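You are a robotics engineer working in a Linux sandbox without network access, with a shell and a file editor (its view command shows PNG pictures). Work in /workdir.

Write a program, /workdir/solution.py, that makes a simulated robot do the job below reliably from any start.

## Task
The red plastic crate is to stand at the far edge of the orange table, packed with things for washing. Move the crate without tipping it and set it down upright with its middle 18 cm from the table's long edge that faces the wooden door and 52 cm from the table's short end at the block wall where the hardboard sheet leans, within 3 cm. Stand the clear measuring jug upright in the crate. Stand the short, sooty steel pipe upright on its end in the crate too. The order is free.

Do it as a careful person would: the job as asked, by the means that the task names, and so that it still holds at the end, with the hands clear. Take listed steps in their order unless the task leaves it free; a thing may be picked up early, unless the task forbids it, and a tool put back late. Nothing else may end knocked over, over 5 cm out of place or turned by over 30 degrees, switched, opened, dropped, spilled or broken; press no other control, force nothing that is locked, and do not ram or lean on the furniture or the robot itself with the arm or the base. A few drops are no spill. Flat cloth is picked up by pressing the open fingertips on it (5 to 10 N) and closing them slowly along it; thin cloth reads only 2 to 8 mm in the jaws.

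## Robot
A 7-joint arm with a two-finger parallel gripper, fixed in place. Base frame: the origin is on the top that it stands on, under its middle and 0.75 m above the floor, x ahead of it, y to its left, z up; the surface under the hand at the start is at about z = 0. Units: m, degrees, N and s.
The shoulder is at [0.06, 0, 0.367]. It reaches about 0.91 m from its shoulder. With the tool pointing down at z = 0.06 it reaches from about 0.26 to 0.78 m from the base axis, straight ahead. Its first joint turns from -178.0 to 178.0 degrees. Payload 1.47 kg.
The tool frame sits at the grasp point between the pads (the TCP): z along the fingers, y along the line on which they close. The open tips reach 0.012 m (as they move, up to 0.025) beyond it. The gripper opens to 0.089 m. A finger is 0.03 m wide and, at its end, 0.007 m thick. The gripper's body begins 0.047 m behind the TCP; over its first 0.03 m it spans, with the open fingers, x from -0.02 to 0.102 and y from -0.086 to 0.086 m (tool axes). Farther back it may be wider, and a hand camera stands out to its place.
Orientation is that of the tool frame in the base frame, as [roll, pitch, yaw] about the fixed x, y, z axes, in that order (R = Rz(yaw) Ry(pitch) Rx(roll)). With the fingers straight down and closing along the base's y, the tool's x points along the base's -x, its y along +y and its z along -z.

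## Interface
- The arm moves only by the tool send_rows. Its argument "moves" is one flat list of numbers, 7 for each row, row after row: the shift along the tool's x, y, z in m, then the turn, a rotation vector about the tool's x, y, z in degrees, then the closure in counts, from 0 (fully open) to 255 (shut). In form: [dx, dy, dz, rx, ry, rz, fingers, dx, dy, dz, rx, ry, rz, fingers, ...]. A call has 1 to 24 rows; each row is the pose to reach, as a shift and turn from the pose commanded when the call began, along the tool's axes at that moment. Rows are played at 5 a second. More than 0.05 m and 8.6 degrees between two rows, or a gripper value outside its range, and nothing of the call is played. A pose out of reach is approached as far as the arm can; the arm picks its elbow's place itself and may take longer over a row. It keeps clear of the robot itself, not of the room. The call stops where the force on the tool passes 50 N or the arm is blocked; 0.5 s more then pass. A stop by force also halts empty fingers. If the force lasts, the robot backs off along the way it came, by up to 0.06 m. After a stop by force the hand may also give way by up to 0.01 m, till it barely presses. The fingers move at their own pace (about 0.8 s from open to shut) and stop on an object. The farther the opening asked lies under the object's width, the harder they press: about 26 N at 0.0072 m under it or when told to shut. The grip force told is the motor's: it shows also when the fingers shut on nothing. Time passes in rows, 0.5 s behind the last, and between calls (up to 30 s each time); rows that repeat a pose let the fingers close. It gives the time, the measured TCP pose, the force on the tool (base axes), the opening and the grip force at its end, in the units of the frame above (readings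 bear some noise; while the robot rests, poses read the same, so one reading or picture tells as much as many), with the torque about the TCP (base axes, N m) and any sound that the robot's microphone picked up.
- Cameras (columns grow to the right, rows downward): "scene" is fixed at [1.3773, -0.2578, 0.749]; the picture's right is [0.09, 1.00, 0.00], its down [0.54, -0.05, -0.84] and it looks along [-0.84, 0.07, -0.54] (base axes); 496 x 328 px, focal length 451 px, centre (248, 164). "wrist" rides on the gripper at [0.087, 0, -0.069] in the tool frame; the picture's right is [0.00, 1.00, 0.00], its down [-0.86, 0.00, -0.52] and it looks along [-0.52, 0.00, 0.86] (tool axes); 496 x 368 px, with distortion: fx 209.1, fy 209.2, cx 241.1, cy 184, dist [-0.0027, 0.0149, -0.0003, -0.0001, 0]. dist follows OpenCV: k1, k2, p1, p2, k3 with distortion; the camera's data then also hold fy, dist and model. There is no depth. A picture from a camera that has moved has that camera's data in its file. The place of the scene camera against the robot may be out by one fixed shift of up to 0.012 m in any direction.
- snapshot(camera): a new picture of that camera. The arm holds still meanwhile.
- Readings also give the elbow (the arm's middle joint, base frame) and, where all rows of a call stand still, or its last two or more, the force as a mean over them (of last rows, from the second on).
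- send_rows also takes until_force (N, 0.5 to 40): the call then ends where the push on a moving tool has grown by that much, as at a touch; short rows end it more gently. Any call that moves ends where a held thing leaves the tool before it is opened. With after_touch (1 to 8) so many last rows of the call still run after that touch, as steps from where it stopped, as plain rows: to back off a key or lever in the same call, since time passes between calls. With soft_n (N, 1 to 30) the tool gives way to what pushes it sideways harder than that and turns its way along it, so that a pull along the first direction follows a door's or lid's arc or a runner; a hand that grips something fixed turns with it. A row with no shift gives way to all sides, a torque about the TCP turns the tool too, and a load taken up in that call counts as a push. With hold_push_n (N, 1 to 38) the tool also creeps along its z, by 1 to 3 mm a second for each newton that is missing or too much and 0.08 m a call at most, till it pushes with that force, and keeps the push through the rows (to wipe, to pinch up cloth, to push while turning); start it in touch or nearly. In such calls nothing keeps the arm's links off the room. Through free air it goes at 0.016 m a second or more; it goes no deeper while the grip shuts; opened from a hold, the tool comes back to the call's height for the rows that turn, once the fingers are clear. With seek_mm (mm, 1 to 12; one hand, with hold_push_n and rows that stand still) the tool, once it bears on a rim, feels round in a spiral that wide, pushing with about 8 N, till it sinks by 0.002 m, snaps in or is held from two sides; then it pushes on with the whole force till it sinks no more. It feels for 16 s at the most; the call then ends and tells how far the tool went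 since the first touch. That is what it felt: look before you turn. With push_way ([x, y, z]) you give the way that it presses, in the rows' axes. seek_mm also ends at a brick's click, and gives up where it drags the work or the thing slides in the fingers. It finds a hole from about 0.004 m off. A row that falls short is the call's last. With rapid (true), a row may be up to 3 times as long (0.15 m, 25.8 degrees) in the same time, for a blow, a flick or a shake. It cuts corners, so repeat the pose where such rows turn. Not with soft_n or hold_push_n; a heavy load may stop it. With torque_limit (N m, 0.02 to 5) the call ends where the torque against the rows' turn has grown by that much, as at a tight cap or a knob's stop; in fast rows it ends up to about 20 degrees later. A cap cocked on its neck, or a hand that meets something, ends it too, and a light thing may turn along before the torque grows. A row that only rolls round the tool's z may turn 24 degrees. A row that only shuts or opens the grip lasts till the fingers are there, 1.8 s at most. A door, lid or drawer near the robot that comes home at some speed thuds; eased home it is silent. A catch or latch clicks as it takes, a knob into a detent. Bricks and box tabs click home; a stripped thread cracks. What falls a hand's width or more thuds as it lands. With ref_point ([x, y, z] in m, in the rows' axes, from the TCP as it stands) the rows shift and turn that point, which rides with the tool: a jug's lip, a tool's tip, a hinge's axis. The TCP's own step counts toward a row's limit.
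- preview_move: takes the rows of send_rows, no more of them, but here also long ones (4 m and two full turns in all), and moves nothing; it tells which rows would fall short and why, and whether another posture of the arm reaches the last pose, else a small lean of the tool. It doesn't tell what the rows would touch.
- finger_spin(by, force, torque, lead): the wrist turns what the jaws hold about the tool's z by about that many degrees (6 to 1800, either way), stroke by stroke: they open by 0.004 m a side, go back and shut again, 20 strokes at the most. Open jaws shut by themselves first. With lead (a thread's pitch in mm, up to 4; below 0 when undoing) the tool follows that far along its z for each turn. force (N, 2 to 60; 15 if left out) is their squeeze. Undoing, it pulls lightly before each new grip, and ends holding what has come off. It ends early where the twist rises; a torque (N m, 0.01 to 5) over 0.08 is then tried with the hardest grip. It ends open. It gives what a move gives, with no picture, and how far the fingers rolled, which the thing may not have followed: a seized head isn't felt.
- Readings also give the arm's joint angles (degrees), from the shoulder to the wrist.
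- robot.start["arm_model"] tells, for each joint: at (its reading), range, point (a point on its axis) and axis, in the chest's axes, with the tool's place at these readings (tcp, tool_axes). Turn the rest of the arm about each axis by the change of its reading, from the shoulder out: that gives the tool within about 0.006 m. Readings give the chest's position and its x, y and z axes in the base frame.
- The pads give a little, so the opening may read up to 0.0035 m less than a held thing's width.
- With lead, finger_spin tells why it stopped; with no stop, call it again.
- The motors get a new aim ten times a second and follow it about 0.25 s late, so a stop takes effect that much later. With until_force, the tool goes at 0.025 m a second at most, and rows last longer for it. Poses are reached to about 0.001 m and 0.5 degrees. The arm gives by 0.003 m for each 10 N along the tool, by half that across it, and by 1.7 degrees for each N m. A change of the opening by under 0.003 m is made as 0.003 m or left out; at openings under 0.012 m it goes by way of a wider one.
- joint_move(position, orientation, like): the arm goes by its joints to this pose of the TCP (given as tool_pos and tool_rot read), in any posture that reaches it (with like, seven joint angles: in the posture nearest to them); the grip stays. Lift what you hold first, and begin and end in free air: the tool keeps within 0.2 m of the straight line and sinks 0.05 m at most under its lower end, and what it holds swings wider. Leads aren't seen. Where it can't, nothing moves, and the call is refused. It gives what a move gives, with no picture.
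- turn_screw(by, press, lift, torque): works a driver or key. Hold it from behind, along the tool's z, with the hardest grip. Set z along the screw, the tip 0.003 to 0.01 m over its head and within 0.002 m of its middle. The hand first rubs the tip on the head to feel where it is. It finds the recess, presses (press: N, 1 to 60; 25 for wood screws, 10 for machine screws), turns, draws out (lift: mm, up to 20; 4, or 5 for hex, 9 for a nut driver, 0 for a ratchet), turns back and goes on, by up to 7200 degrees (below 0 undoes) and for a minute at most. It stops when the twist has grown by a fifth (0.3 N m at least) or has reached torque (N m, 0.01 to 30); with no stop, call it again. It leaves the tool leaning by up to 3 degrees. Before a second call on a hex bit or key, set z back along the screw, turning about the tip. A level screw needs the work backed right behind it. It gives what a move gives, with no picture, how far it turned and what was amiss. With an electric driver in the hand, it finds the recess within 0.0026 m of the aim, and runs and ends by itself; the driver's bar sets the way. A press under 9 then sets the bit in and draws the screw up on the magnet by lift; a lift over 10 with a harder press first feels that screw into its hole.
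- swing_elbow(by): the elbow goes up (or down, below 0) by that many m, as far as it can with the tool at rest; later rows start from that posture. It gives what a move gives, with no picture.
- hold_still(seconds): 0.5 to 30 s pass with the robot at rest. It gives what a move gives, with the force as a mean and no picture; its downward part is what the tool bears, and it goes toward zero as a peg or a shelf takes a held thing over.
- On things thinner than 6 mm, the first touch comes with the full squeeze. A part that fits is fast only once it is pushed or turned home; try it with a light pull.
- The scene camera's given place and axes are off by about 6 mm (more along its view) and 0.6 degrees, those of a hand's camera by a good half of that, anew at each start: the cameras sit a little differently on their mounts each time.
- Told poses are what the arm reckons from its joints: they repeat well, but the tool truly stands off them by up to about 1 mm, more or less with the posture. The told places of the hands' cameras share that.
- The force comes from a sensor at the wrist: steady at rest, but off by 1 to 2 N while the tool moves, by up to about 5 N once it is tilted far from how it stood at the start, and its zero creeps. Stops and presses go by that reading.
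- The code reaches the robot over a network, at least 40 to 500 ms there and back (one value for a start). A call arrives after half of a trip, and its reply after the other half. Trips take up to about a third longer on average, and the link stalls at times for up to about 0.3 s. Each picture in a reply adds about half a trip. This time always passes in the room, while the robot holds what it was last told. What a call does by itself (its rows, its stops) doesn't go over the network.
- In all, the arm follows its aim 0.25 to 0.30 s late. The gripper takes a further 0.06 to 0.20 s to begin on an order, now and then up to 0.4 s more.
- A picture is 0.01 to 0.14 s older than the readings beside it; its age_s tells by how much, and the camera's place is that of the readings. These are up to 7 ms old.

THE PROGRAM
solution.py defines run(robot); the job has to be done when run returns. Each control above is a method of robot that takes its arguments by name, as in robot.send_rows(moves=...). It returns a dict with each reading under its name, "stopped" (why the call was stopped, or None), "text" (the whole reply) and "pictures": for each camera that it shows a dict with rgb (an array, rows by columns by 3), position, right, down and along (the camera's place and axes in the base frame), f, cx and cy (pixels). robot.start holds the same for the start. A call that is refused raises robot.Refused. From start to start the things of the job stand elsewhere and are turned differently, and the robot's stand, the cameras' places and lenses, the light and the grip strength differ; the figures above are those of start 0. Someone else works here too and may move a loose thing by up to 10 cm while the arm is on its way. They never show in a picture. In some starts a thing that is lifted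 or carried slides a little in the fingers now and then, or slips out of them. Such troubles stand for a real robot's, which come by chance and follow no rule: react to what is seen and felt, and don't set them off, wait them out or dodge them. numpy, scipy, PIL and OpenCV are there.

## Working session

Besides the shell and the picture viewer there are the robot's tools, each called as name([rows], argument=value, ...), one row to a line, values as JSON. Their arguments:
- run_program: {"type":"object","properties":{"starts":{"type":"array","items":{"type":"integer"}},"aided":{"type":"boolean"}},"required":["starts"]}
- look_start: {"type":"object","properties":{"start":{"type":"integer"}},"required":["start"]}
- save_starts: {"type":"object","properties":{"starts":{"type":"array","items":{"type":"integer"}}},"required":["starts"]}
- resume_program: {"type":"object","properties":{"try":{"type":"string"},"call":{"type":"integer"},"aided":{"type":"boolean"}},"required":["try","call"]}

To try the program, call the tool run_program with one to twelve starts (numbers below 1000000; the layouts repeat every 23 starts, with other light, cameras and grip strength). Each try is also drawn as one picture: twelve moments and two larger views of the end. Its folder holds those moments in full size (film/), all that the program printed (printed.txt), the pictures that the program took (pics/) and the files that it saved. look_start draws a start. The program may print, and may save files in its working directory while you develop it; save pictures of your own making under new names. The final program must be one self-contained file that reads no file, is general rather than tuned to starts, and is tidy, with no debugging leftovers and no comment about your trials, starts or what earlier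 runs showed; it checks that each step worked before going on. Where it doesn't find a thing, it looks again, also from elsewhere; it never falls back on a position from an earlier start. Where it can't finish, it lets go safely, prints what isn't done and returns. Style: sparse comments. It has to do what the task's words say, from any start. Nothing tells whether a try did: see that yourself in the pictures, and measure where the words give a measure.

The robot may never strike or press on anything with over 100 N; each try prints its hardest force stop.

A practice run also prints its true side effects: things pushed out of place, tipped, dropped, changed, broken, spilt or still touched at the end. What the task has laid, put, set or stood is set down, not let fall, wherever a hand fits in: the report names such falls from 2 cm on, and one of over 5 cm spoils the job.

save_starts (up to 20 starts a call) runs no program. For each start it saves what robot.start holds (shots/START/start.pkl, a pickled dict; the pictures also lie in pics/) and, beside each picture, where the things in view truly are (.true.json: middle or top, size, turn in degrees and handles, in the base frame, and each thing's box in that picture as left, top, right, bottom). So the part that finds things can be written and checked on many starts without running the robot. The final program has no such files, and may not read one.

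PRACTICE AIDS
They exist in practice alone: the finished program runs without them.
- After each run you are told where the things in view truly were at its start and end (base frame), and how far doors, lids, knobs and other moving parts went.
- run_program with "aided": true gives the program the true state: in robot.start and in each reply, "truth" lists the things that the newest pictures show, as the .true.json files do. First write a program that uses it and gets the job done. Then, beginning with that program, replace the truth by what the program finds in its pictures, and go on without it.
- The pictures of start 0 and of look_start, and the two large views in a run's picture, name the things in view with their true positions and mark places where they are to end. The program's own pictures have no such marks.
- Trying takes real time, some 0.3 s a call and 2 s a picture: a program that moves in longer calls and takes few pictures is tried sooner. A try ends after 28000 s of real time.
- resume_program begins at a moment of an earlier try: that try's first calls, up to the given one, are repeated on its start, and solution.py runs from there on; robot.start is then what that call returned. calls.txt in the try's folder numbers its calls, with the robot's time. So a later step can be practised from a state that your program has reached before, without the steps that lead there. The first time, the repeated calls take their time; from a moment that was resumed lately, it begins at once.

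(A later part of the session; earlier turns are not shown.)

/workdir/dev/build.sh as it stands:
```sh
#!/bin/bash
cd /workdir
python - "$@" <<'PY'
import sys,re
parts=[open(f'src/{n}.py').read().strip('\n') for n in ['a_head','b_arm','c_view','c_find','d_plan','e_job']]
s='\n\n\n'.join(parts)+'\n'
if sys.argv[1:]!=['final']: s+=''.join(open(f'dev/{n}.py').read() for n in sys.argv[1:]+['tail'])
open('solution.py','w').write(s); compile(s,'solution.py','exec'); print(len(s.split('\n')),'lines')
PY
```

View /workdir/runs/037_start1000/film.png

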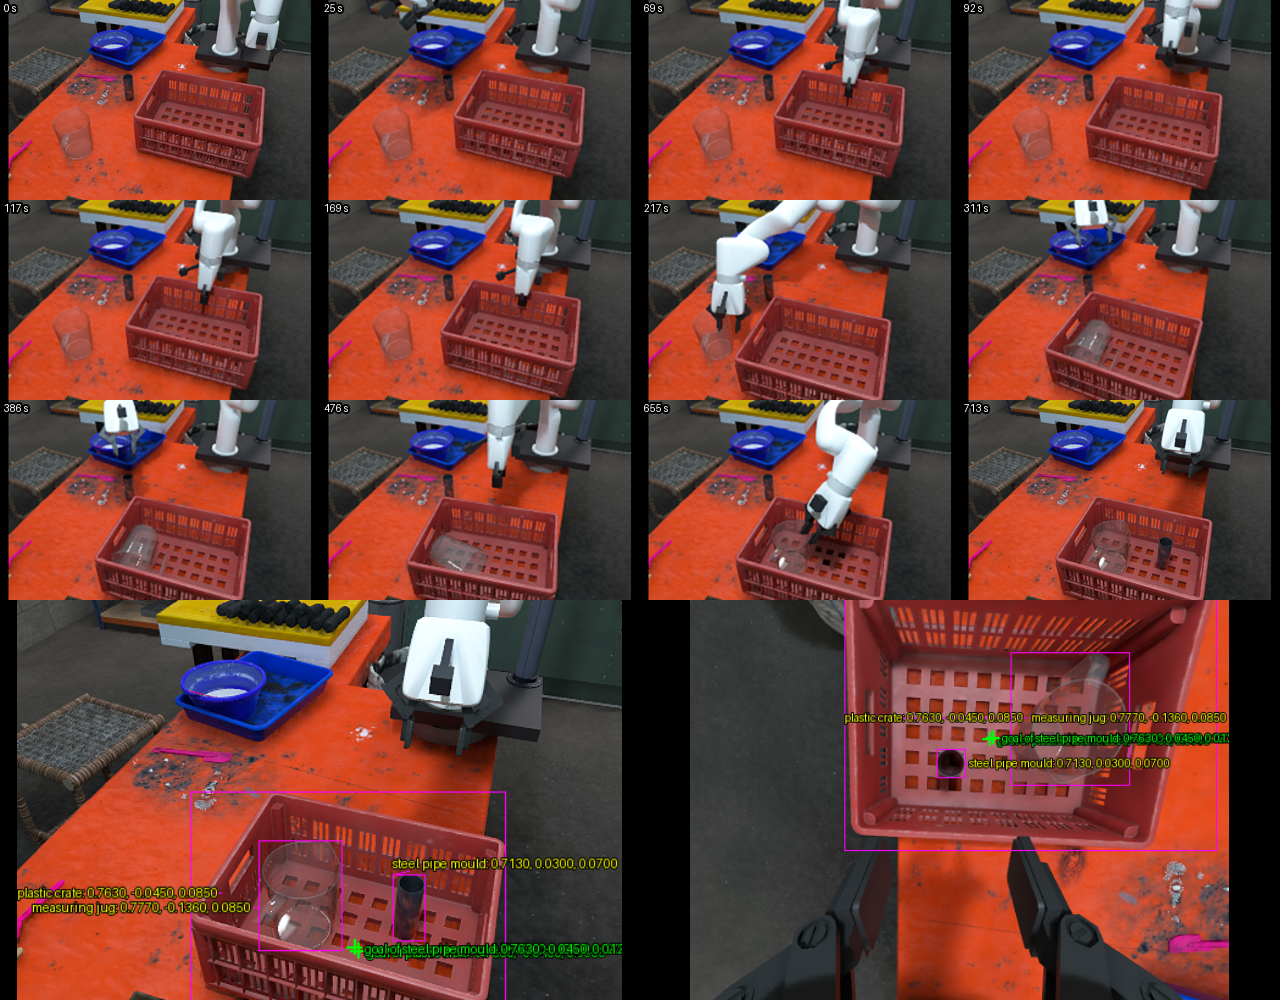

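View /workdir/runs/037_start1009/film.png

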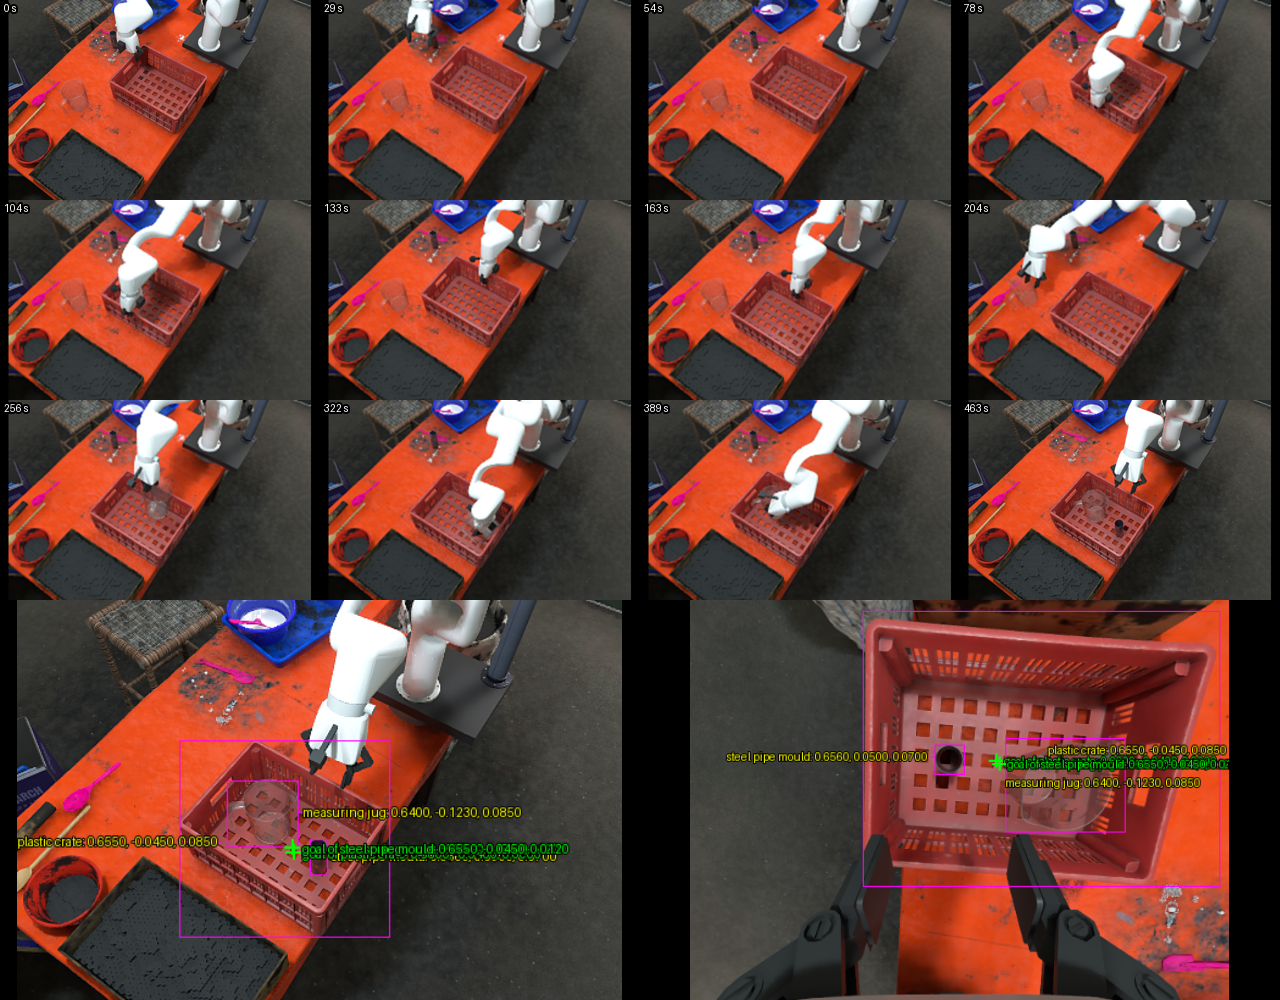

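run_program(starts=[1012,1013,1014,1015,1016,1017,1018,1019,1020,1021,1022,1023])

```text
start 1012: the program ran to its end; ended at 290 s after 141 calls; force stops 0; side effects: none; picture: runs/038_start1012/film.png
truly, at the start (base frame, m): plastic crate middle [0.465, -0.022, 0.085], turned 90.0 degrees; bare back strip top [0.43, 0.0, 0.0], turned 0.0 degrees; measuring jug middle [0.627, -0.469, 0.073], turned -147.0 degrees; crate top [0.465, -0.022, 0.012], turned 90.0 degrees; steel pipe mould middle [0.178, -0.253, 0.058], turned -159.0 degrees
truly, at the end (base frame, m): plastic crate middle [0.755, -0.048, 0.085], turned 90.0 degrees; bare back strip top [0.43, 0.0, 0.0], turned 0.0 degrees; measuring jug middle [0.744, -0.126, 0.085], turned -138.0 degrees; crate top [0.755, -0.048, 0.012], turned 90.0 degrees; steel pipe mould middle [0.68, 0.024, 0.07], turned -88.0 degrees

start 1013: the program ran to its end; ended at 263 s after 141 calls; force stops 0; side effects: none; picture: runs/038_start1013/film.png
truly, at the start (base frame, m): plastic crate middle [0.491, -0.106, 0.085], turned 90.0 degrees; bare back strip top [0.43, 0.0, 0.0], turned 0.0 degrees; measuring jug middle [0.759, -0.35, 0.073], turned 16.0 degrees; crate top [0.491, -0.106, 0.012], turned 90.0 degrees; steel pipe mould middle [0.604, -0.392, 0.058], turned 94.0 degrees
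truly, at the end (base frame, m): plastic crate middle [0.759, -0.048, 0.085], turned 90.0 degrees; bare back strip top [0.43, 0.0, 0.0], turned 0.0 degrees; measuring jug middle [0.795, 0.037, 0.085], turned 46.0 degrees; crate top [0.759, -0.048, 0.012], turned 90.0 degrees; steel pipe mould middle [0.684, -0.115, 0.07], turned 119.0 degrees

start 1014: the program ran to its end; ended at 267 s after 135 calls; force stops 0; side effects: none; picture: runs/038_start1014/film.png
truly, at the start (base frame, m): plastic crate middle [0.477, -0.049, 0.085], turned 90.0 degrees; bare back strip top [0.33, 0.0, 0.0], turned 0.0 degrees; measuring jug middle [0.711, -0.471, 0.073], turned 178.0 degrees; crate top [0.477, -0.049, 0.012], turned 90.0 degrees; steel pipe mould middle [0.067, -0.244, 0.058], turned -156.0 degrees
truly, at the end (base frame, m): plastic crate middle [0.662, -0.043, 0.085], turned 90.0 degrees; bare back strip top [0.33, 0.0, 0.0], turned 0.0 degrees; measuring jug middle [0.686, -0.171, 0.085], turned -150.0 degrees; crate top [0.662, -0.043, 0.012], turned 90.0 degrees; steel pipe mould middle [0.635, 0.028, 0.07], turned -65.0 degrees
Setback: the jug did not get into the crate

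start 1015: the program ran to its end; ended at 247 s after 110 calls; force stops 0; side effects: none; picture: runs/038_start1015/film.png
truly, at the start (base frame, m): plastic crate middle [0.32, -0.379, 0.085], turned 45.0 degrees; bare back strip top [0.304, -0.304, 0.0], turned -45.0 degrees; measuring jug middle [0.209, -0.752, 0.073], turned -53.0 degrees; crate top [0.32, -0.379, 0.012], turned 45.0 degrees; steel pipe mould middle [-0.005, -0.276, 0.058], turned -120.0 degrees
truly, at the end (base frame, m): plastic crate middle [0.507, -0.57, 0.085], turned 44.0 degrees; bare back strip top [0.304, -0.304, 0.0], turned -45.0 degrees; measuring jug middle [0.557, -0.513, 0.085], turned -20.0 degrees; crate top [0.507, -0.57, 0.012], turned 44.0 degrees; steel pipe mould middle [0.39, -0.577, 0.07], turned -57.0 degrees

start 1016: the program ran to its end; ended at 202 s after 111 calls; force stops 0; side effects: none; picture: runs/038_start1016/film.png
truly, at the start (base frame, m): plastic crate middle [0.533, -0.064, 0.085], turned 90.0 degrees; bare back strip top [0.43, 0.0, 0.0], turned 0.0 degrees; measuring jug middle [0.686, -0.479, 0.073], turned 80.0 degrees; crate top [0.533, -0.064, 0.012], turned 90.0 degrees; steel pipe mould middle [0.422, -0.536, 0.058], turned -88.0 degrees; charcoal lump middle [0.317, -0.427, 0.004], turned 0.0 degrees; pink rice paddle middle [0.175, -0.585, 0.066], turned 170.0 degrees; purple mixing bowl middle [0.135, -0.578, 0.055], turned 0.0 degrees; pink spatula middle [0.346, -0.575, 0.003], turned 98.0 degrees; starch lump middle [0.469, -0.466, 0.004], turned 150.0 degrees; charcoal lump middle [0.408, -0.589, 0.003], turned 0.0 degrees; deep blue tray middle [0.06, -0.518, 0.03], turned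 -12.0 degrees; starch lump middle [0.386, -0.621, 0.003], turned 0.0 degrees
truly, at the end (base frame, m): plastic crate middle [0.76, -0.045, 0.085], turned 90.0 degrees; bare back strip top [0.43, 0.0, 0.0], turned 0.0 degrees; measuring jug middle [0.775, 0.035, 0.085], turned 142.0 degrees; crate top [0.76, -0.045, 0.012], turned 90.0 degrees; steel pipe mould middle [0.71, -0.114, 0.07], turned -22.0 degrees

start 1017: the program ran to its end; ended at 274 s after 128 calls; force stops 0; side effects: none; picture: runs/038_start1017/film.png
truly, at the start (base frame, m): plastic crate middle [0.529, -0.04, 0.085], turned 90.0 degrees; bare back strip top [0.33, 0.0, 0.0], turned 0.0 degrees; measuring jug middle [0.75, -0.34, 0.073], turned -160.0 degrees; crate top [0.529, -0.04, 0.012], turned 90.0 degrees; steel pipe mould middle [0.239, -0.279, 0.058], turned -78.0 degrees
truly, at the end (base frame, m): plastic crate middle [0.661, -0.043, 0.085], turned 90.0 degrees; bare back strip top [0.33, 0.0, 0.0], turned 0.0 degrees; measuring jug middle [0.629, 0.021, 0.085], turned -128.0 degrees; crate top [0.661, -0.043, 0.012], turned 90.0 degrees; steel pipe mould middle [0.684, -0.135, 0.07], turned 47.0 degrees
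Setback: the jug is not where it was

start 1018: the program ran to its end; ended at 201 s after 110 calls; force stops 0; side effects: none; picture: runs/038_start1018/film.png
truly, at the start (base frame, m): plastic crate middle [0.585, -0.032, 0.085], turned 90.0 degrees; bare back strip top [0.43, 0.0, 0.0], turned 0.0 degrees; measuring jug middle [0.692, -0.432, 0.073], turned 79.0 degrees; crate top [0.585, -0.032, 0.012], turned 90.0 degrees; steel pipe mould middle [0.531, -0.467, 0.058], turned 33.0 degrees
truly, at the end (base frame, m): plastic crate middle [0.759, -0.045, 0.085], turned 90.0 degrees; bare back strip top [0.43, 0.0, 0.0], turned 0.0 degrees; measuring jug middle [0.751, 0.038, 0.085], turned 139.0 degrees; crate top [0.759, -0.045, 0.012], turned 90.0 degrees; steel pipe mould middle [0.684, -0.111, 0.07], turned 68.0 degrees

start 1019: the program ran to its end; ended at 245 s after 111 calls; force stops 0; side effects: none; picture: runs/038_start1019/film.png
truly, at the start (base frame, m): plastic crate middle [0.586, 0.212, 0.085], turned 0.0 degrees; bare back strip top [0.6, 0.17, 0.0], turned -90.0 degrees; measuring jug middle [0.273, -0.239, 0.073], turned 79.0 degrees; crate top [0.586, 0.212, 0.012], turned 0.0 degrees; steel pipe mould middle [0.188, 0.14, 0.058], turned 88.0 degrees
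truly, at the end (base frame, m): plastic crate middle [0.556, -0.158, 0.085], turned 0.0 degrees; bare back strip top [0.6, 0.17, 0.0], turned -90.0 degrees; measuring jug middle [0.634, -0.146, 0.085], turned 60.0 degrees; crate top [0.556, -0.158, 0.012], turned 0.0 degrees; steel pipe mould middle [0.487, -0.083, 0.07], turned -30.0 degrees

start 1020: the program ran to its end; ended at 290 s after 142 calls; force stops 0; side effects: none; picture: runs/038_start1020/film.png
truly, at the start (base frame, m): plastic crate middle [0.648, -0.095, 0.085], turned -45.0 degrees; bare back strip top [0.545, -0.304, 0.0], turned -135.0 degrees; measuring jug middle [0.107, -0.205, 0.073], turned -156.0 degrees; crate top [0.648, -0.095, 0.012], turned -45.0 degrees; steel pipe mould middle [0.359, -0.029, 0.058], turned 42.0 degrees
truly, at the end (base frame, m): plastic crate middle [0.281, -0.504, 0.085], turned -45.0 degrees; bare back strip top [0.545, -0.304, 0.0], turned -135.0 degrees; measuring jug middle [0.249, -0.452, 0.085], turned -106.0 degrees; crate top [0.281, -0.504, 0.012], turned -45.0 degrees; steel pipe mould middle [0.332, -0.555, 0.07], turned -56.0 degrees
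Setback: the crate slipped

start 1021: the program ran to its end; ended at 243 s after 122 calls; force stops 0; side effects: none; picture: runs/038_start1021/film.png
truly, at the start (base frame, m): plastic crate middle [0.291, -0.376, 0.085], turned 45.0 degrees; bare back strip top [0.304, -0.304, 0.0], turned -45.0 degrees; measuring jug middle [0.23, -0.759, 0.073], turned 148.0 degrees; crate top [0.291, -0.376, 0.012], turned 45.0 degrees; steel pipe mould middle [0.025, -0.597, 0.058], turned -99.0 degrees
truly, at the end (base frame, m): plastic crate middle [0.509, -0.573, 0.085], turned 45.0 degrees; bare back strip top [0.304, -0.304, 0.0], turned -45.0 degrees; measuring jug middle [0.563, -0.543, 0.085], turned 177.0 degrees; crate top [0.509, -0.573, 0.012], turned 45.0 degrees; steel pipe mould middle [0.409, -0.602, 0.07], turned -25.0 degrees
Setback: the jug is not where it was

start 1022: the program ran to its end; ended at 306 s after 170 calls; force stops 0; side effects: none; picture: runs/038_start1022/film.png
truly, at the start (base frame, m): plastic crate middle [0.386, -0.107, 0.085], turned 90.0 degrees; bare back strip top [0.43, 0.0, 0.0], turned 0.0 degrees; measuring jug middle [0.728, -0.448, 0.073], turned 70.0 degrees; crate top [0.386, -0.107, 0.012], turned 90.0 degrees; steel pipe mould middle [0.586, -0.372, 0.058], turned 160.0 degrees; charcoal lump middle [0.317, -0.427, 0.004], turned 0.0 degrees; purple mixing bowl middle [0.135, -0.578, 0.055], turned 0.0 degrees; pink rice paddle middle [0.175, -0.585, 0.066], turned 170.0 degrees; deep blue tray middle [0.06, -0.518, 0.03], turned -12.0 degrees; pink spatula middle [0.346, -0.575, 0.003], turned 98.0 degrees; starch lump middle [0.469, -0.466, 0.004], turned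 150.0 degrees; charcoal lump middle [0.408, -0.589, 0.003], turned 0.0 degrees; starch lump middle [0.386, -0.621, 0.003], turned 0.0 degrees
truly, at the end (base frame, m): plastic crate middle [0.762, -0.048, 0.085], turned 90.0 degrees; bare back strip top [0.43, 0.0, 0.0], turned 0.0 degrees; measuring jug middle [0.798, -0.11, 0.085], turned 50.0 degrees; crate top [0.762, -0.048, 0.012], turned 90.0 degrees; steel pipe mould middle [0.712, 0.024, 0.07], turned 177.0 degrees
Setback: the crate slipped

start 1023: the program ran to its end; ended at 225 s after 110 calls; force stops 0; side effects: none; picture: runs/038_start1023/film.png
truly, at the start (base frame, m): plastic crate middle [0.571, -0.012, 0.085], turned 90.0 degrees; bare back strip top [0.43, 0.0, 0.0], turned 0.0 degrees; measuring jug middle [0.789, -0.403, 0.073], turned 17.0 degrees; crate top [0.571, -0.012, 0.012], turned 90.0 degrees; steel pipe mould middle [0.444, -0.351, 0.058], turned 112.0 degrees
truly, at the end (base frame, m): plastic crate middle [0.762, -0.047, 0.085], turned 90.0 degrees; bare back strip top [0.43, 0.0, 0.0], turned 0.0 degrees; measuring jug middle [0.757, -0.133, 0.085], turned 16.0 degrees; crate top [0.762, -0.047, 0.012], turned 90.0 degrees; steel pipe mould middle [0.74, 0.025, 0.07], turned 116.0 degrees
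```

```bash
cd /workdir; python - <<'E'
import numpy as np
G=dict(A=(0.76,-0.04),B=(0.66,-0.04),C=(0.509,-0.566),D=(0.56,-0.16),E=(0.284,-0.509))
lay=lambda n:'B' if n in(2,5,12,20,21) else 'C' if n in(3,9,13,17) else 'D' if n in(7,16,19) else 'E' if n==8 else 'A'
E=[(.763,-.045),(.665,-.044),(.507,-.57),(.77,-.047),(.759,-.045),(.554,-.157),(.503,-.574),(.758,-.045),(.554,-.158),(.655,-.045),(.656,-.047),(.759,-.044),(.755,-.048),(.759,-.048),(.662,-.043),(.507,-.57),(.76,-.045),(.661,-.043),(.759,-.045),(.556,-.158),(.281,-.504),(.509,-.573),(.762,-.048),(.762,-.047)]
print([round(1000*np.hypot(*(np.array(e)-G[lay((1000+i)%23)]))) for i,e in enumerate(E)])
E
grep -c "crate slipped" runs/03[78]_*/printed.txt | grep -v ":0"; grep -c "jug did not" runs/03[78]_*/printed.txt | grep -v ":0"; ls runs/037_start1009 runs/037_start1009/pics | head -20; ls runs/037_start1009/pics | grep png | tr '\n' ' '; echo; ls runs/038_start1014/pics | grep png | tr '\n' ' '; head -3 runs/038_start1014/calls.txt
```

```text
[6, 6, 4, 12, 5, 7, 10, 5, 6, 7, 8, 4, 9, 8, 4, 4, 5, 3, 5, 4, 6, 7, 8, 7]
runs/037_start1000/printed.txt:1
runs/037_start1006/printed.txt:1
runs/037_start1008/printed.txt:1
runs/038_start1020/printed.txt:1
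runs/038_start1022/printed.txt:1
runs/037_start1000/printed.txt:1
runs/037_start1009/printed.txt:2
runs/038_start1014/printed.txt:1
runs/037_start1009:
calls.txt
film
film.png
pics
printed.txt
solution.py

runs/037_start1009/pics:
000_scene.json
000_scene.png
000_wrist.json
000_wrist.png
005_wrist.json
005_wrist.png
007_wrist.json
007_wrist.png
009_wrist.json
009_wrist.png
012_wrist.json
000_scene.png 000_wrist.png 005_wrist.png 007_wrist.png 009_wrist.png 012_wrist.png 014_wrist.png 016_wrist.png 019_wrist.png 021_wrist.png 024_wrist.png 026_wrist.png 029_wrist.png 032_wrist.png 034_wrist.png 037_wrist.png 039_wrist.png 043_wrist.png 046_wrist.png 048_wrist.png 073_wrist.png 076_wrist.png 078_wrist.png 081_wrist.png 085_wrist.png 087_wrist.png 089_wrist.png 113_wrist.png 116_wrist.png 119_wrist.png 122_wrist.png 126_wrist.png 128_wrist.png 131_wrist.png 134_wrist.png 136_wrist.png 139_wrist.png 150_wrist.png 153_wrist.png 156_wrist.png 158_wrist.png 160_wrist.png 169_wrist.png 174_wrist.png 176_wrist.png 178_wrist.png 181_wrist.png 183_wrist.png 185_wrist.png 187_wrist.png 216_wrist.png 218_wrist.png 220_wrist.png 222_wrist.png 225_wrist.png 227_wrist.png 229_wrist.png 249_wrist.png 251_wrist.png 253_wrist.png 256_wrist.png 259_wrist.png 261_wrist.png 263_wrist.png 272_wrist.png 281_wrist.png 283_wrist.png 285_wrist.png 
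000_scene.png 000_wrist.png 004_wrist.png 006_wrist.png 008_wrist.png 011_wrist.png 013_wrist.png 015_wrist.png 018_wrist.png 020_wrist.png 023_wrist.png 025_wrist.png 028_wrist.png 031_wrist.png 033_wrist.png 036_wrist.png 039_wrist.png 042_wrist.png 044_wrist.png 069_wrist.png 072_wrist.png 074_wrist.png 078_wrist.png 080_wrist.png 083_wrist.png 106_wrist.png 109_wrist.png 112_wrist.png 115_wrist.png 117_wrist.png 129_wrist.png 131_wrist.png 133_wrist.png 137_wrist.png 139_wrist.png 141_wrist.png 151_wrist.png 160_wrist.png 162_wrist.png 164_wrist.png 1 1.7 s send_rows
2 7.0 s joint_move
3 7.2 s snapshot
```

View /workdir/runs/038_start1014/film.png

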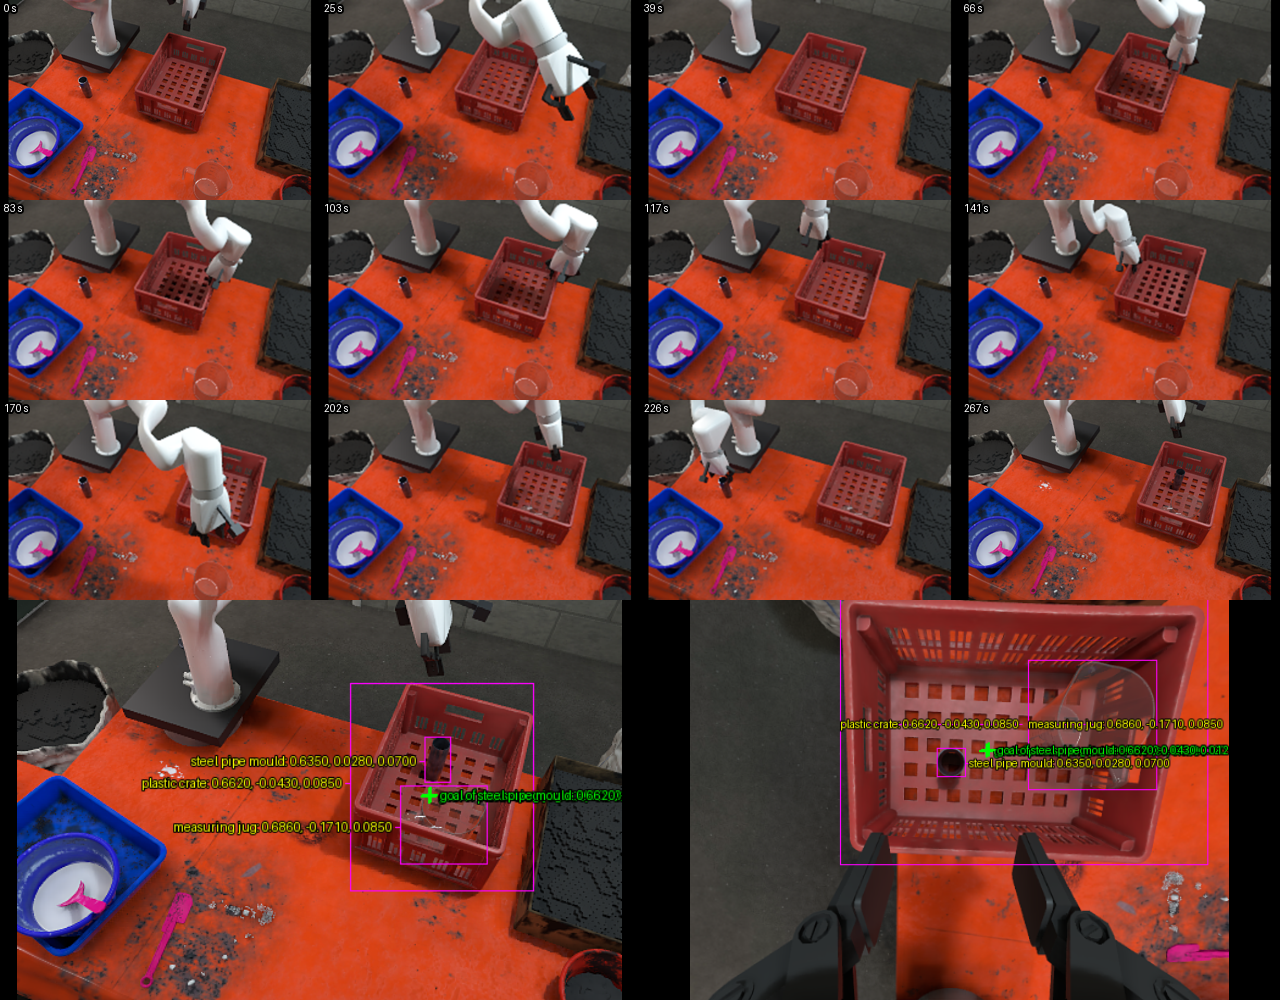

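```bash
cd /workdir; python - <<'E'
import cv2,numpy as np
ims=[cv2.resize(cv2.imread(f'runs/037_start1009/pics/{n}_wrist.png'),None,fx=.7,fy=.7) for n in ('153','169','183')]
cv2.imwrite('/tmp/s1009.png',np.hstack(ims))
E
```

```text
(no output)
```

View /tmp/s1009.png

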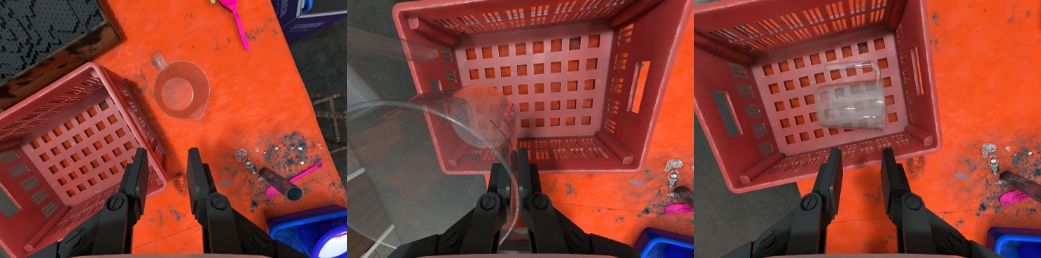

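run_program(starts=[5301,5302,5303,5304,5305,5306,5307,5308,5309,5310,5311,5312])

```text
start 5301: the program ran to its end; ended at 241 s after 110 calls; force stops 0; side effects: none; picture: runs/039_start5301/film.png
truly, at the start (base frame, m): plastic crate middle [0.571, -0.012, 0.085], turned 90.0 degrees; bare back strip top [0.43, 0.0, 0.0], turned 0.0 degrees; measuring jug middle [0.789, -0.403, 0.073], turned 17.0 degrees; crate top [0.571, -0.012, 0.012], turned 90.0 degrees; steel pipe mould middle [0.444, -0.351, 0.058], turned 112.0 degrees
truly, at the end (base frame, m): plastic crate middle [0.763, -0.048, 0.085], turned 89.0 degrees; bare back strip top [0.43, 0.0, 0.0], turned 0.0 degrees; measuring jug middle [0.754, -0.114, 0.085], turned 15.0 degrees; crate top [0.763, -0.048, 0.012], turned 89.0 degrees; steel pipe mould middle [0.74, 0.045, 0.07], turned 118.0 degrees

start 5302: the program ran to its end; ended at 256 s after 144 calls; force stops 0; side effects: none; picture: runs/039_start5302/film.png
truly, at the start (base frame, m): plastic crate middle [0.454, -0.118, 0.085], turned 90.0 degrees; bare back strip top [0.33, 0.0, 0.0], turned 0.0 degrees; measuring jug middle [0.708, -0.463, 0.073], turned 161.0 degrees; crate top [0.454, -0.118, 0.012], turned 90.0 degrees; steel pipe mould middle [0.314, -0.438, 0.058], turned 119.0 degrees
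truly, at the end (base frame, m): plastic crate middle [0.663, -0.044, 0.085], turned 90.0 degrees; bare back strip top [0.33, 0.0, 0.0], turned 0.0 degrees; measuring jug middle [0.679, -0.122, 0.085], turned -157.0 degrees; crate top [0.663, -0.044, 0.012], turned 90.0 degrees; steel pipe mould middle [0.588, 0.028, 0.07], turned -178.0 degrees

start 5303: the program ran to its end; ended at 206 s after 109 calls; force stops 0; side effects: none; picture: runs/039_start5303/film.png
truly, at the start (base frame, m): plastic crate middle [0.302, -0.365, 0.085], turned 45.0 degrees; bare back strip top [0.304, -0.304, 0.0], turned -45.0 degrees; measuring jug middle [0.176, -0.758, 0.073], turned -119.0 degrees; crate top [0.302, -0.365, 0.012], turned 45.0 degrees; steel pipe mould middle [0.12, -0.537, 0.058], turned 119.0 degrees
truly, at the end (base frame, m): plastic crate middle [0.506, -0.573, 0.085], turned 45.0 degrees; bare back strip top [0.304, -0.304, 0.0], turned -45.0 degrees; measuring jug middle [0.561, -0.539, 0.085], turned -82.0 degrees; crate top [0.506, -0.573, 0.012], turned 45.0 degrees; steel pipe mould middle [0.404, -0.566, 0.07], turned 164.0 degrees

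start 5304: the program ran to its end; ended at 244 s after 110 calls; force stops 0; side effects: none; picture: runs/039_start5304/film.png
truly, at the start (base frame, m): plastic crate middle [0.604, -0.048, 0.085], turned 90.0 degrees; bare back strip top [0.43, 0.0, 0.0], turned 0.0 degrees; measuring jug middle [0.672, -0.39, 0.073], turned -11.0 degrees; crate top [0.604, -0.048, 0.012], turned 90.0 degrees; steel pipe mould middle [0.334, -0.336, 0.058], turned -26.0 degrees; charcoal lump middle [0.317, -0.427, 0.004], turned 0.0 degrees; starch lump middle [0.469, -0.466, 0.004], turned 150.0 degrees; pink spatula middle [0.346, -0.575, 0.003], turned 98.0 degrees
truly, at the end (base frame, m): plastic crate middle [0.765, -0.044, 0.085], turned 90.0 degrees; bare back strip top [0.43, 0.0, 0.0], turned 0.0 degrees; measuring jug middle [0.801, 0.017, 0.085], turned -50.0 degrees; crate top [0.765, -0.044, 0.012], turned 90.0 degrees; steel pipe mould middle [0.691, -0.112, 0.07], turned 15.0 degrees

start 5305: the program ran to its end; ended at 248 s after 109 calls; force stops 0; side effects: none; picture: runs/039_start5305/film.png
truly, at the start (base frame, m): plastic crate middle [0.572, -0.044, 0.085], turned 90.0 degrees; bare back strip top [0.43, 0.0, 0.0], turned 0.0 degrees; measuring jug middle [0.725, -0.413, 0.073], turned -140.0 degrees; crate top [0.572, -0.044, 0.012], turned 90.0 degrees; steel pipe mould middle [0.494, -0.41, 0.058], turned -176.0 degrees
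truly, at the end (base frame, m): plastic crate middle [0.762, -0.046, 0.085], turned 90.0 degrees; bare back strip top [0.43, 0.0, 0.0], turned 0.0 degrees; measuring jug middle [0.783, 0.01, 0.085], turned -110.0 degrees; crate top [0.762, -0.046, 0.012], turned 90.0 degrees; steel pipe mould middle [0.684, -0.113, 0.07], turned -144.0 degrees

start 5306: the program ran to its end; ended at 613 s after 306 calls; force stops 0; side effects: none; picture: runs/039_start5306/film.png
truly, at the start (base frame, m): plastic crate middle [0.491, 0.314, 0.085], turned 0.0 degrees; bare back strip top [0.6, 0.17, 0.0], turned -90.0 degrees; measuring jug middle [0.24, -0.16, 0.073], turned -108.0 degrees; crate top [0.491, 0.314, 0.012], turned 0.0 degrees; steel pipe mould middle [0.292, -0.005, 0.058], turned -20.0 degrees
truly, at the end (base frame, m): plastic crate middle [0.569, -0.161, 0.085], turned 0.0 degrees; bare back strip top [0.6, 0.17, 0.0], turned -90.0 degrees; measuring jug middle [0.587, -0.127, 0.085], turned 139.0 degrees; crate top [0.569, -0.161, 0.012], turned 0.0 degrees; steel pipe mould middle [0.48, -0.239, 0.07], turned -69.0 degrees
Setback: the jug is not where it was
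Setback: the jug did not get into the crate
Setback: the hand met something on its way to the jug
Setback: the hand met something on its way to the jug
Setback: the hand met something on its way to the jug
Setback: the hand met something on its way to the jug
Setback: the jug did not get into the crate

start 5307: the program ran to its end; ended at 211 s after 109 calls; force stops 0; side effects: none; picture: runs/039_start5307/film.png
truly, at the start (base frame, m): plastic crate middle [0.318, -0.356, 0.085], turned 45.0 degrees; bare back strip top [0.304, -0.304, 0.0], turned -45.0 degrees; measuring jug middle [0.205, -0.777, 0.073], turned -84.0 degrees; crate top [0.318, -0.356, 0.012], turned 45.0 degrees; steel pipe mould middle [0.132, -0.64, 0.058], turned 51.0 degrees
truly, at the end (base frame, m): plastic crate middle [0.506, -0.57, 0.085], turned 45.0 degrees; bare back strip top [0.304, -0.304, 0.0], turned -45.0 degrees; measuring jug middle [0.555, -0.518, 0.085], turned -37.0 degrees; crate top [0.506, -0.57, 0.012], turned 45.0 degrees; steel pipe mould middle [0.407, -0.598, 0.07], turned 129.0 degrees

start 5308: the program ran to its end; ended at 284 s after 154 calls; force stops 0; side effects: none; picture: runs/039_start5308/film.png
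truly, at the start (base frame, m): plastic crate middle [0.445, -0.066, 0.085], turned 90.0 degrees; bare back strip top [0.43, 0.0, 0.0], turned 0.0 degrees; measuring jug middle [0.735, -0.409, 0.073], turned -167.0 degrees; crate top [0.445, -0.066, 0.012], turned 90.0 degrees; steel pipe mould middle [0.474, -0.4, 0.058], turned -43.0 degrees; charcoal lump middle [0.317, -0.427, 0.004], turned 0.0 degrees; starch lump middle [0.469, -0.466, 0.004], turned 150.0 degrees; pink spatula middle [0.346, -0.575, 0.003], turned 98.0 degrees; pink rice paddle middle [0.175, -0.585, 0.066], turned 170.0 degrees; purple mixing bowl middle [0.135, -0.578, 0.055], turned 0.0 degrees; starch lump middle [0.472, -0.565, 0.003], turned 100.0 degrees; charcoal lump middle [0.408, -0.589, 0.003], turned 0.0 degrees; deep blue tray middle [0.06, -0.518, 0.03], turned -12.0 degrees; starch lump middle [0.386, -0.621, 0.003], turned 0.0 degrees
truly, at the end (base frame, m): plastic crate middle [0.76, -0.05, 0.085], turned 90.0 degrees; bare back strip top [0.43, 0.0, 0.0], turned 0.0 degrees; measuring jug middle [0.777, -0.127, 0.085], turned -145.0 degrees; crate top [0.76, -0.05, 0.012], turned 90.0 degrees; steel pipe mould middle [0.684, 0.023, 0.07], turned 1.0 degrees
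Setback: the jug is not where it was

start 5309: the program ran to its end; ended at 247 s after 115 calls; force stops 0; side effects: none; picture: runs/039_start5309/film.png
truly, at the start (base frame, m): plastic crate middle [0.556, 0.351, 0.085], turned 0.0 degrees; bare back strip top [0.6, 0.17, 0.0], turned -90.0 degrees; measuring jug middle [0.193, -0.344, 0.073], turned 96.0 degrees; crate top [0.556, 0.351, 0.012], turned 0.0 degrees; steel pipe mould middle [0.214, 0.187, 0.058], turned -144.0 degrees
truly, at the end (base frame, m): plastic crate middle [0.554, -0.153, 0.085], turned 0.0 degrees; bare back strip top [0.6, 0.17, 0.0], turned -90.0 degrees; measuring jug middle [0.477, -0.139, 0.085], turned -122.0 degrees; crate top [0.554, -0.153, 0.012], turned 0.0 degrees; steel pipe mould middle [0.625, -0.228, 0.07], turned -96.0 degrees

start 5310: the program ran to its end; ended at 279 s after 157 calls; force stops 0; side effects: none; picture: runs/039_start5310/film.png
truly, at the start (base frame, m): plastic crate middle [0.468, -0.078, 0.085], turned 90.0 degrees; bare back strip top [0.33, 0.0, 0.0], turned 0.0 degrees; measuring jug middle [0.756, -0.405, 0.073], turned 6.0 degrees; crate top [0.468, -0.078, 0.012], turned 90.0 degrees; steel pipe mould middle [0.309, -0.502, 0.058], turned 92.0 degrees; charcoal lump middle [0.217, -0.427, 0.004], turned 0.0 degrees; pink rice paddle middle [0.075, -0.585, 0.066], turned 170.0 degrees; purple mixing bowl middle [0.035, -0.578, 0.055], turned 0.0 degrees; pink spatula middle [0.246, -0.575, 0.003], turned 98.0 degrees; starch lump middle [0.369, -0.466, 0.004], turned 150.0 degrees; deep blue tray middle [-0.04, -0.518, 0.03], turned -12.0 degrees; charcoal lump middle [0.308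, -0.589, 0.003], turned 0.0 degrees; starch lump middle [0.286, -0.621, 0.003], turned 0.0 degrees
truly, at the end (base frame, m): plastic crate middle [0.657, -0.042, 0.085], turned 90.0 degrees; bare back strip top [0.33, 0.0, 0.0], turned 0.0 degrees; measuring jug middle [0.647, 0.041, 0.085], turned 22.0 degrees; crate top [0.657, -0.042, 0.012], turned 90.0 degrees; steel pipe mould middle [0.657, -0.13, 0.07], turned -156.0 degrees
Setback: the jug is not where it was

start 5311: the program ran to its end; ended at 272 s after 141 calls; force stops 0; side effects: none; picture: runs/039_start5311/film.png
truly, at the start (base frame, m): plastic crate middle [0.448, -0.073, 0.085], turned 90.0 degrees; measuring jug middle [0.687, -0.438, 0.073], turned 150.0 degrees; crate top [0.448, -0.073, 0.012], turned 90.0 degrees; steel pipe mould middle [0.368, -0.332, 0.058], turned 137.0 degrees
truly, at the end (base frame, m): plastic crate middle [0.661, -0.043, 0.085], turned 90.0 degrees; bare back strip top [0.33, 0.0, 0.0], turned 0.0 degrees; measuring jug middle [0.655, -0.109, 0.085], turned 155.0 degrees; crate top [0.661, -0.043, 0.012], turned 90.0 degrees; steel pipe mould middle [0.612, 0.028, 0.07], turned 166.0 degrees

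start 5312: the program ran to its end; ended at 209 s after 110 calls; force stops 0; side effects: none; picture: runs/039_start5312/film.png
truly, at the start (base frame, m): plastic crate middle [0.625, -0.047, 0.085], turned 90.0 degrees; bare back strip top [0.43, 0.0, 0.0], turned 0.0 degrees; measuring jug middle [0.706, -0.398, 0.073], turned 59.0 degrees; crate top [0.625, -0.047, 0.012], turned 90.0 degrees; steel pipe mould middle [0.268, -0.231, 0.058], turned -37.0 degrees; charcoal lump middle [0.317, -0.427, 0.004], turned 0.0 degrees; purple mixing bowl middle [0.135, -0.578, 0.055], turned 0.0 degrees; pink rice paddle middle [0.175, -0.585, 0.066], turned 170.0 degrees; deep blue tray middle [0.06, -0.518, 0.03], turned -12.0 degrees; pink spatula middle [0.346, -0.575, 0.003], turned 98.0 degrees; starch lump middle [0.469, -0.466, 0.004], turned 150.0 degrees
truly, at the end (base frame, m): plastic crate middle [0.767, -0.044, 0.085], turned 89.0 degrees; bare back strip top [0.43, 0.0, 0.0], turned 0.0 degrees; measuring jug middle [0.801, -0.1, 0.085], turned 63.0 degrees; crate top [0.767, -0.044, 0.012], turned 89.0 degrees; steel pipe mould middle [0.692, 0.028, 0.07], turned 13.0 degrees
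```

View /workdir/runs/039_start5306/film.png

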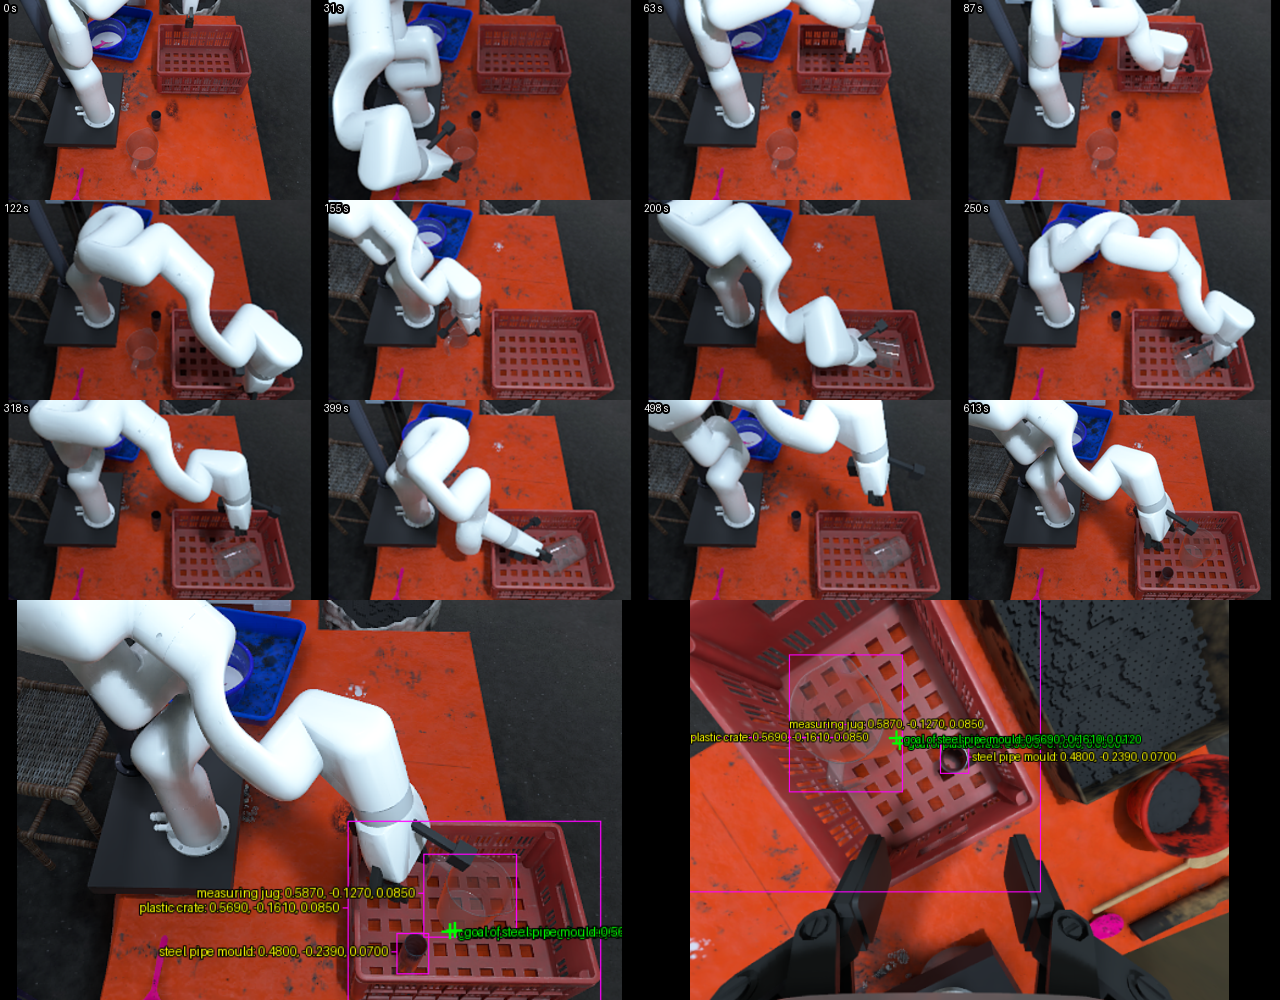

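```bash
cd /workdir; ls runs/039_start5306/pics | grep wrist.png | cut -c1-3 | tr '\n' ' '; echo; awk '{printf "%s:%s:%s ", $1, int($2), substr($4,1,2)}' runs/039_start5306/calls.txt | cut -c700-2900
```

```text
000 004 006 008 011 013 015 018 020 023 026 028 031 033 036 040 042 045 072 074 078 081 085 088 091 094 096 104 111 113 116 118 120 123 125 155 157 159 162 164 166 168 179 181 183 185 188 190 192 220 222 224 227 229 231 233 243 245 247 249 252 254 256 266 268 270 272 274 277 279 289 291 293 295 297 299 301 318 320 322 325 327 329 337 345 347 349 
77:160:se 78:162:ho 79:164:se 80:166:se 81:168:ho 82:172:se 83:173:sn 84:175:se 85:177:se 86:179:se 87:179:se 88:182:jo 89:182:sn 90:184:jo 91:184:sn 92:187:jo 93:187:sn 94:192:jo 95:192:sn 96:196:jo 97:196:sn 98:199:jo 99:199:sn 100:204:jo 101:204:sn 102:209:jo 103:211:se 104:216:se 105:219:se 106:222:se 107:223:se 108:224:se 109:225:se 110:226:se 111:227:se 112:228:se 113:229:se 114:230:se 115:232:se 116:234:se 117:236:se 118:238:se 119:241:se 120:244:se 121:247:se 122:250:se 123:251:se 124:253:se 125:254:se 126:258:jo 127:258:sn 128:260:jo 129:260:sn 130:263:jo 131:263:sn 132:268:jo 133:268:sn 134:272:jo 135:272:sn 136:275:jo 137:275:sn 138:280:jo 139:280:sn 140:285:jo 141:288:se 142:293:se 143:295:se 144:298:se 145:299:se 146:301:se 147:304:jo 148:304:sn 149:305:jo 150:305:sn 151:308:jo 152:308:sn 153:313:jo 154:313:sn 155:317:jo 156:317:sn 157:320:jo 158:320:sn 159:325:jo 160:325:sn 161:330:jo 162:332:se 163:337:se 164:340:se 165:343:se 166:344:se 167:345:se 168:345:se 169:346:se 170:347:se 171:348:se 172:349:se 173:350:se 174:350:se 175:351:se 176:352:se 177:353:se 178:354:se 179:355:se 180:356:se 181:356:se 182:358:se 183:360:se 184:361:se 185:365:jo 186:365:sn 187:367:jo 188:367:sn 189:370:jo 190:370:sn 191:375:jo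 192:375:sn 193:378:jo 194:378:sn 195:381:jo 196:381:sn 197:386:jo 198:386:sn 199:391:jo 200:394:se 201:399:se 202:401:se 203:404:se 204:405:se 205:407:se 206:409:jo 207:410:sn 208:411:jo 209:411:sn 210:414:jo 211:414:sn 212:419:jo 213:419:sn 214:423:jo 215:423:sn 216:426:jo 217:426:sn 218:431:jo 219:431:sn 220:436:jo 221:438:se 222:443:se 223:445:se 224:448:se 225:449:se 226:451:se 227:453:jo 228:453:sn 229:455:jo 230:455:sn 231:458:jo 232:458:sn 233:463:jo 234:463:sn 235:467:jo 236:467:sn 237:470:jo 238:470:sn 239:475:jo 240:475:sn 241:480:jo 242:482:se 243:487:se 244:489:se 245:491:se 246:493:se 247:494:se 248:497:jo 249:497:sn 250:499:jo 251:499:sn 252:502:jo 253:502:sn 254:507:jo 255:507:sn 256:511:jo 257:511:sn 258:514:jo 259:514:sn 260:519:jo 261:519:sn 262:525:jo 263:526:se 264:532:se 265:534:se 266:536:se 267:539:ho 268:541:se 269:542:se 270:544:ho 271:548:se 272:550:se 273:552:se 274:553:se 275:556:jo 276:556:sn 277:557:jo 278:557:sn 27
```

```bash
cd /workdir; cp solution.py final_v2.py; dev/build.sh resume
```

```text
1272 lines
```

resume_program(try="039_start5306", call=184, aided=true)

```text
start 5306: the program ran to its end; ended at 530 s after 84 calls; force stops 0; side effects: none; picture: runs/040_start5306/film.png
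truly, at the start (base frame, m): plastic crate middle [0.491, 0.314, 0.085], turned 0.0 degrees; bare back strip top [0.6, 0.17, 0.0], turned -90.0 degrees; measuring jug middle [0.24, -0.16, 0.073], turned -108.0 degrees; crate top [0.491, 0.314, 0.012], turned 0.0 degrees; steel pipe mould middle [0.292, -0.005, 0.058], turned -20.0 degrees
truly, at the end (base frame, m): plastic crate middle [0.552, -0.156, 0.085], turned 0.0 degrees; bare back strip top [0.6, 0.17, 0.0], turned -90.0 degrees; measuring jug middle [0.555, -0.118, 0.085], turned 133.0 degrees; crate top [0.552, -0.156, 0.012], turned 0.0 degrees; steel pipe mould middle [0.464, -0.233, 0.07], turned -69.0 degrees
Setback: the jug did not get into the crate
```

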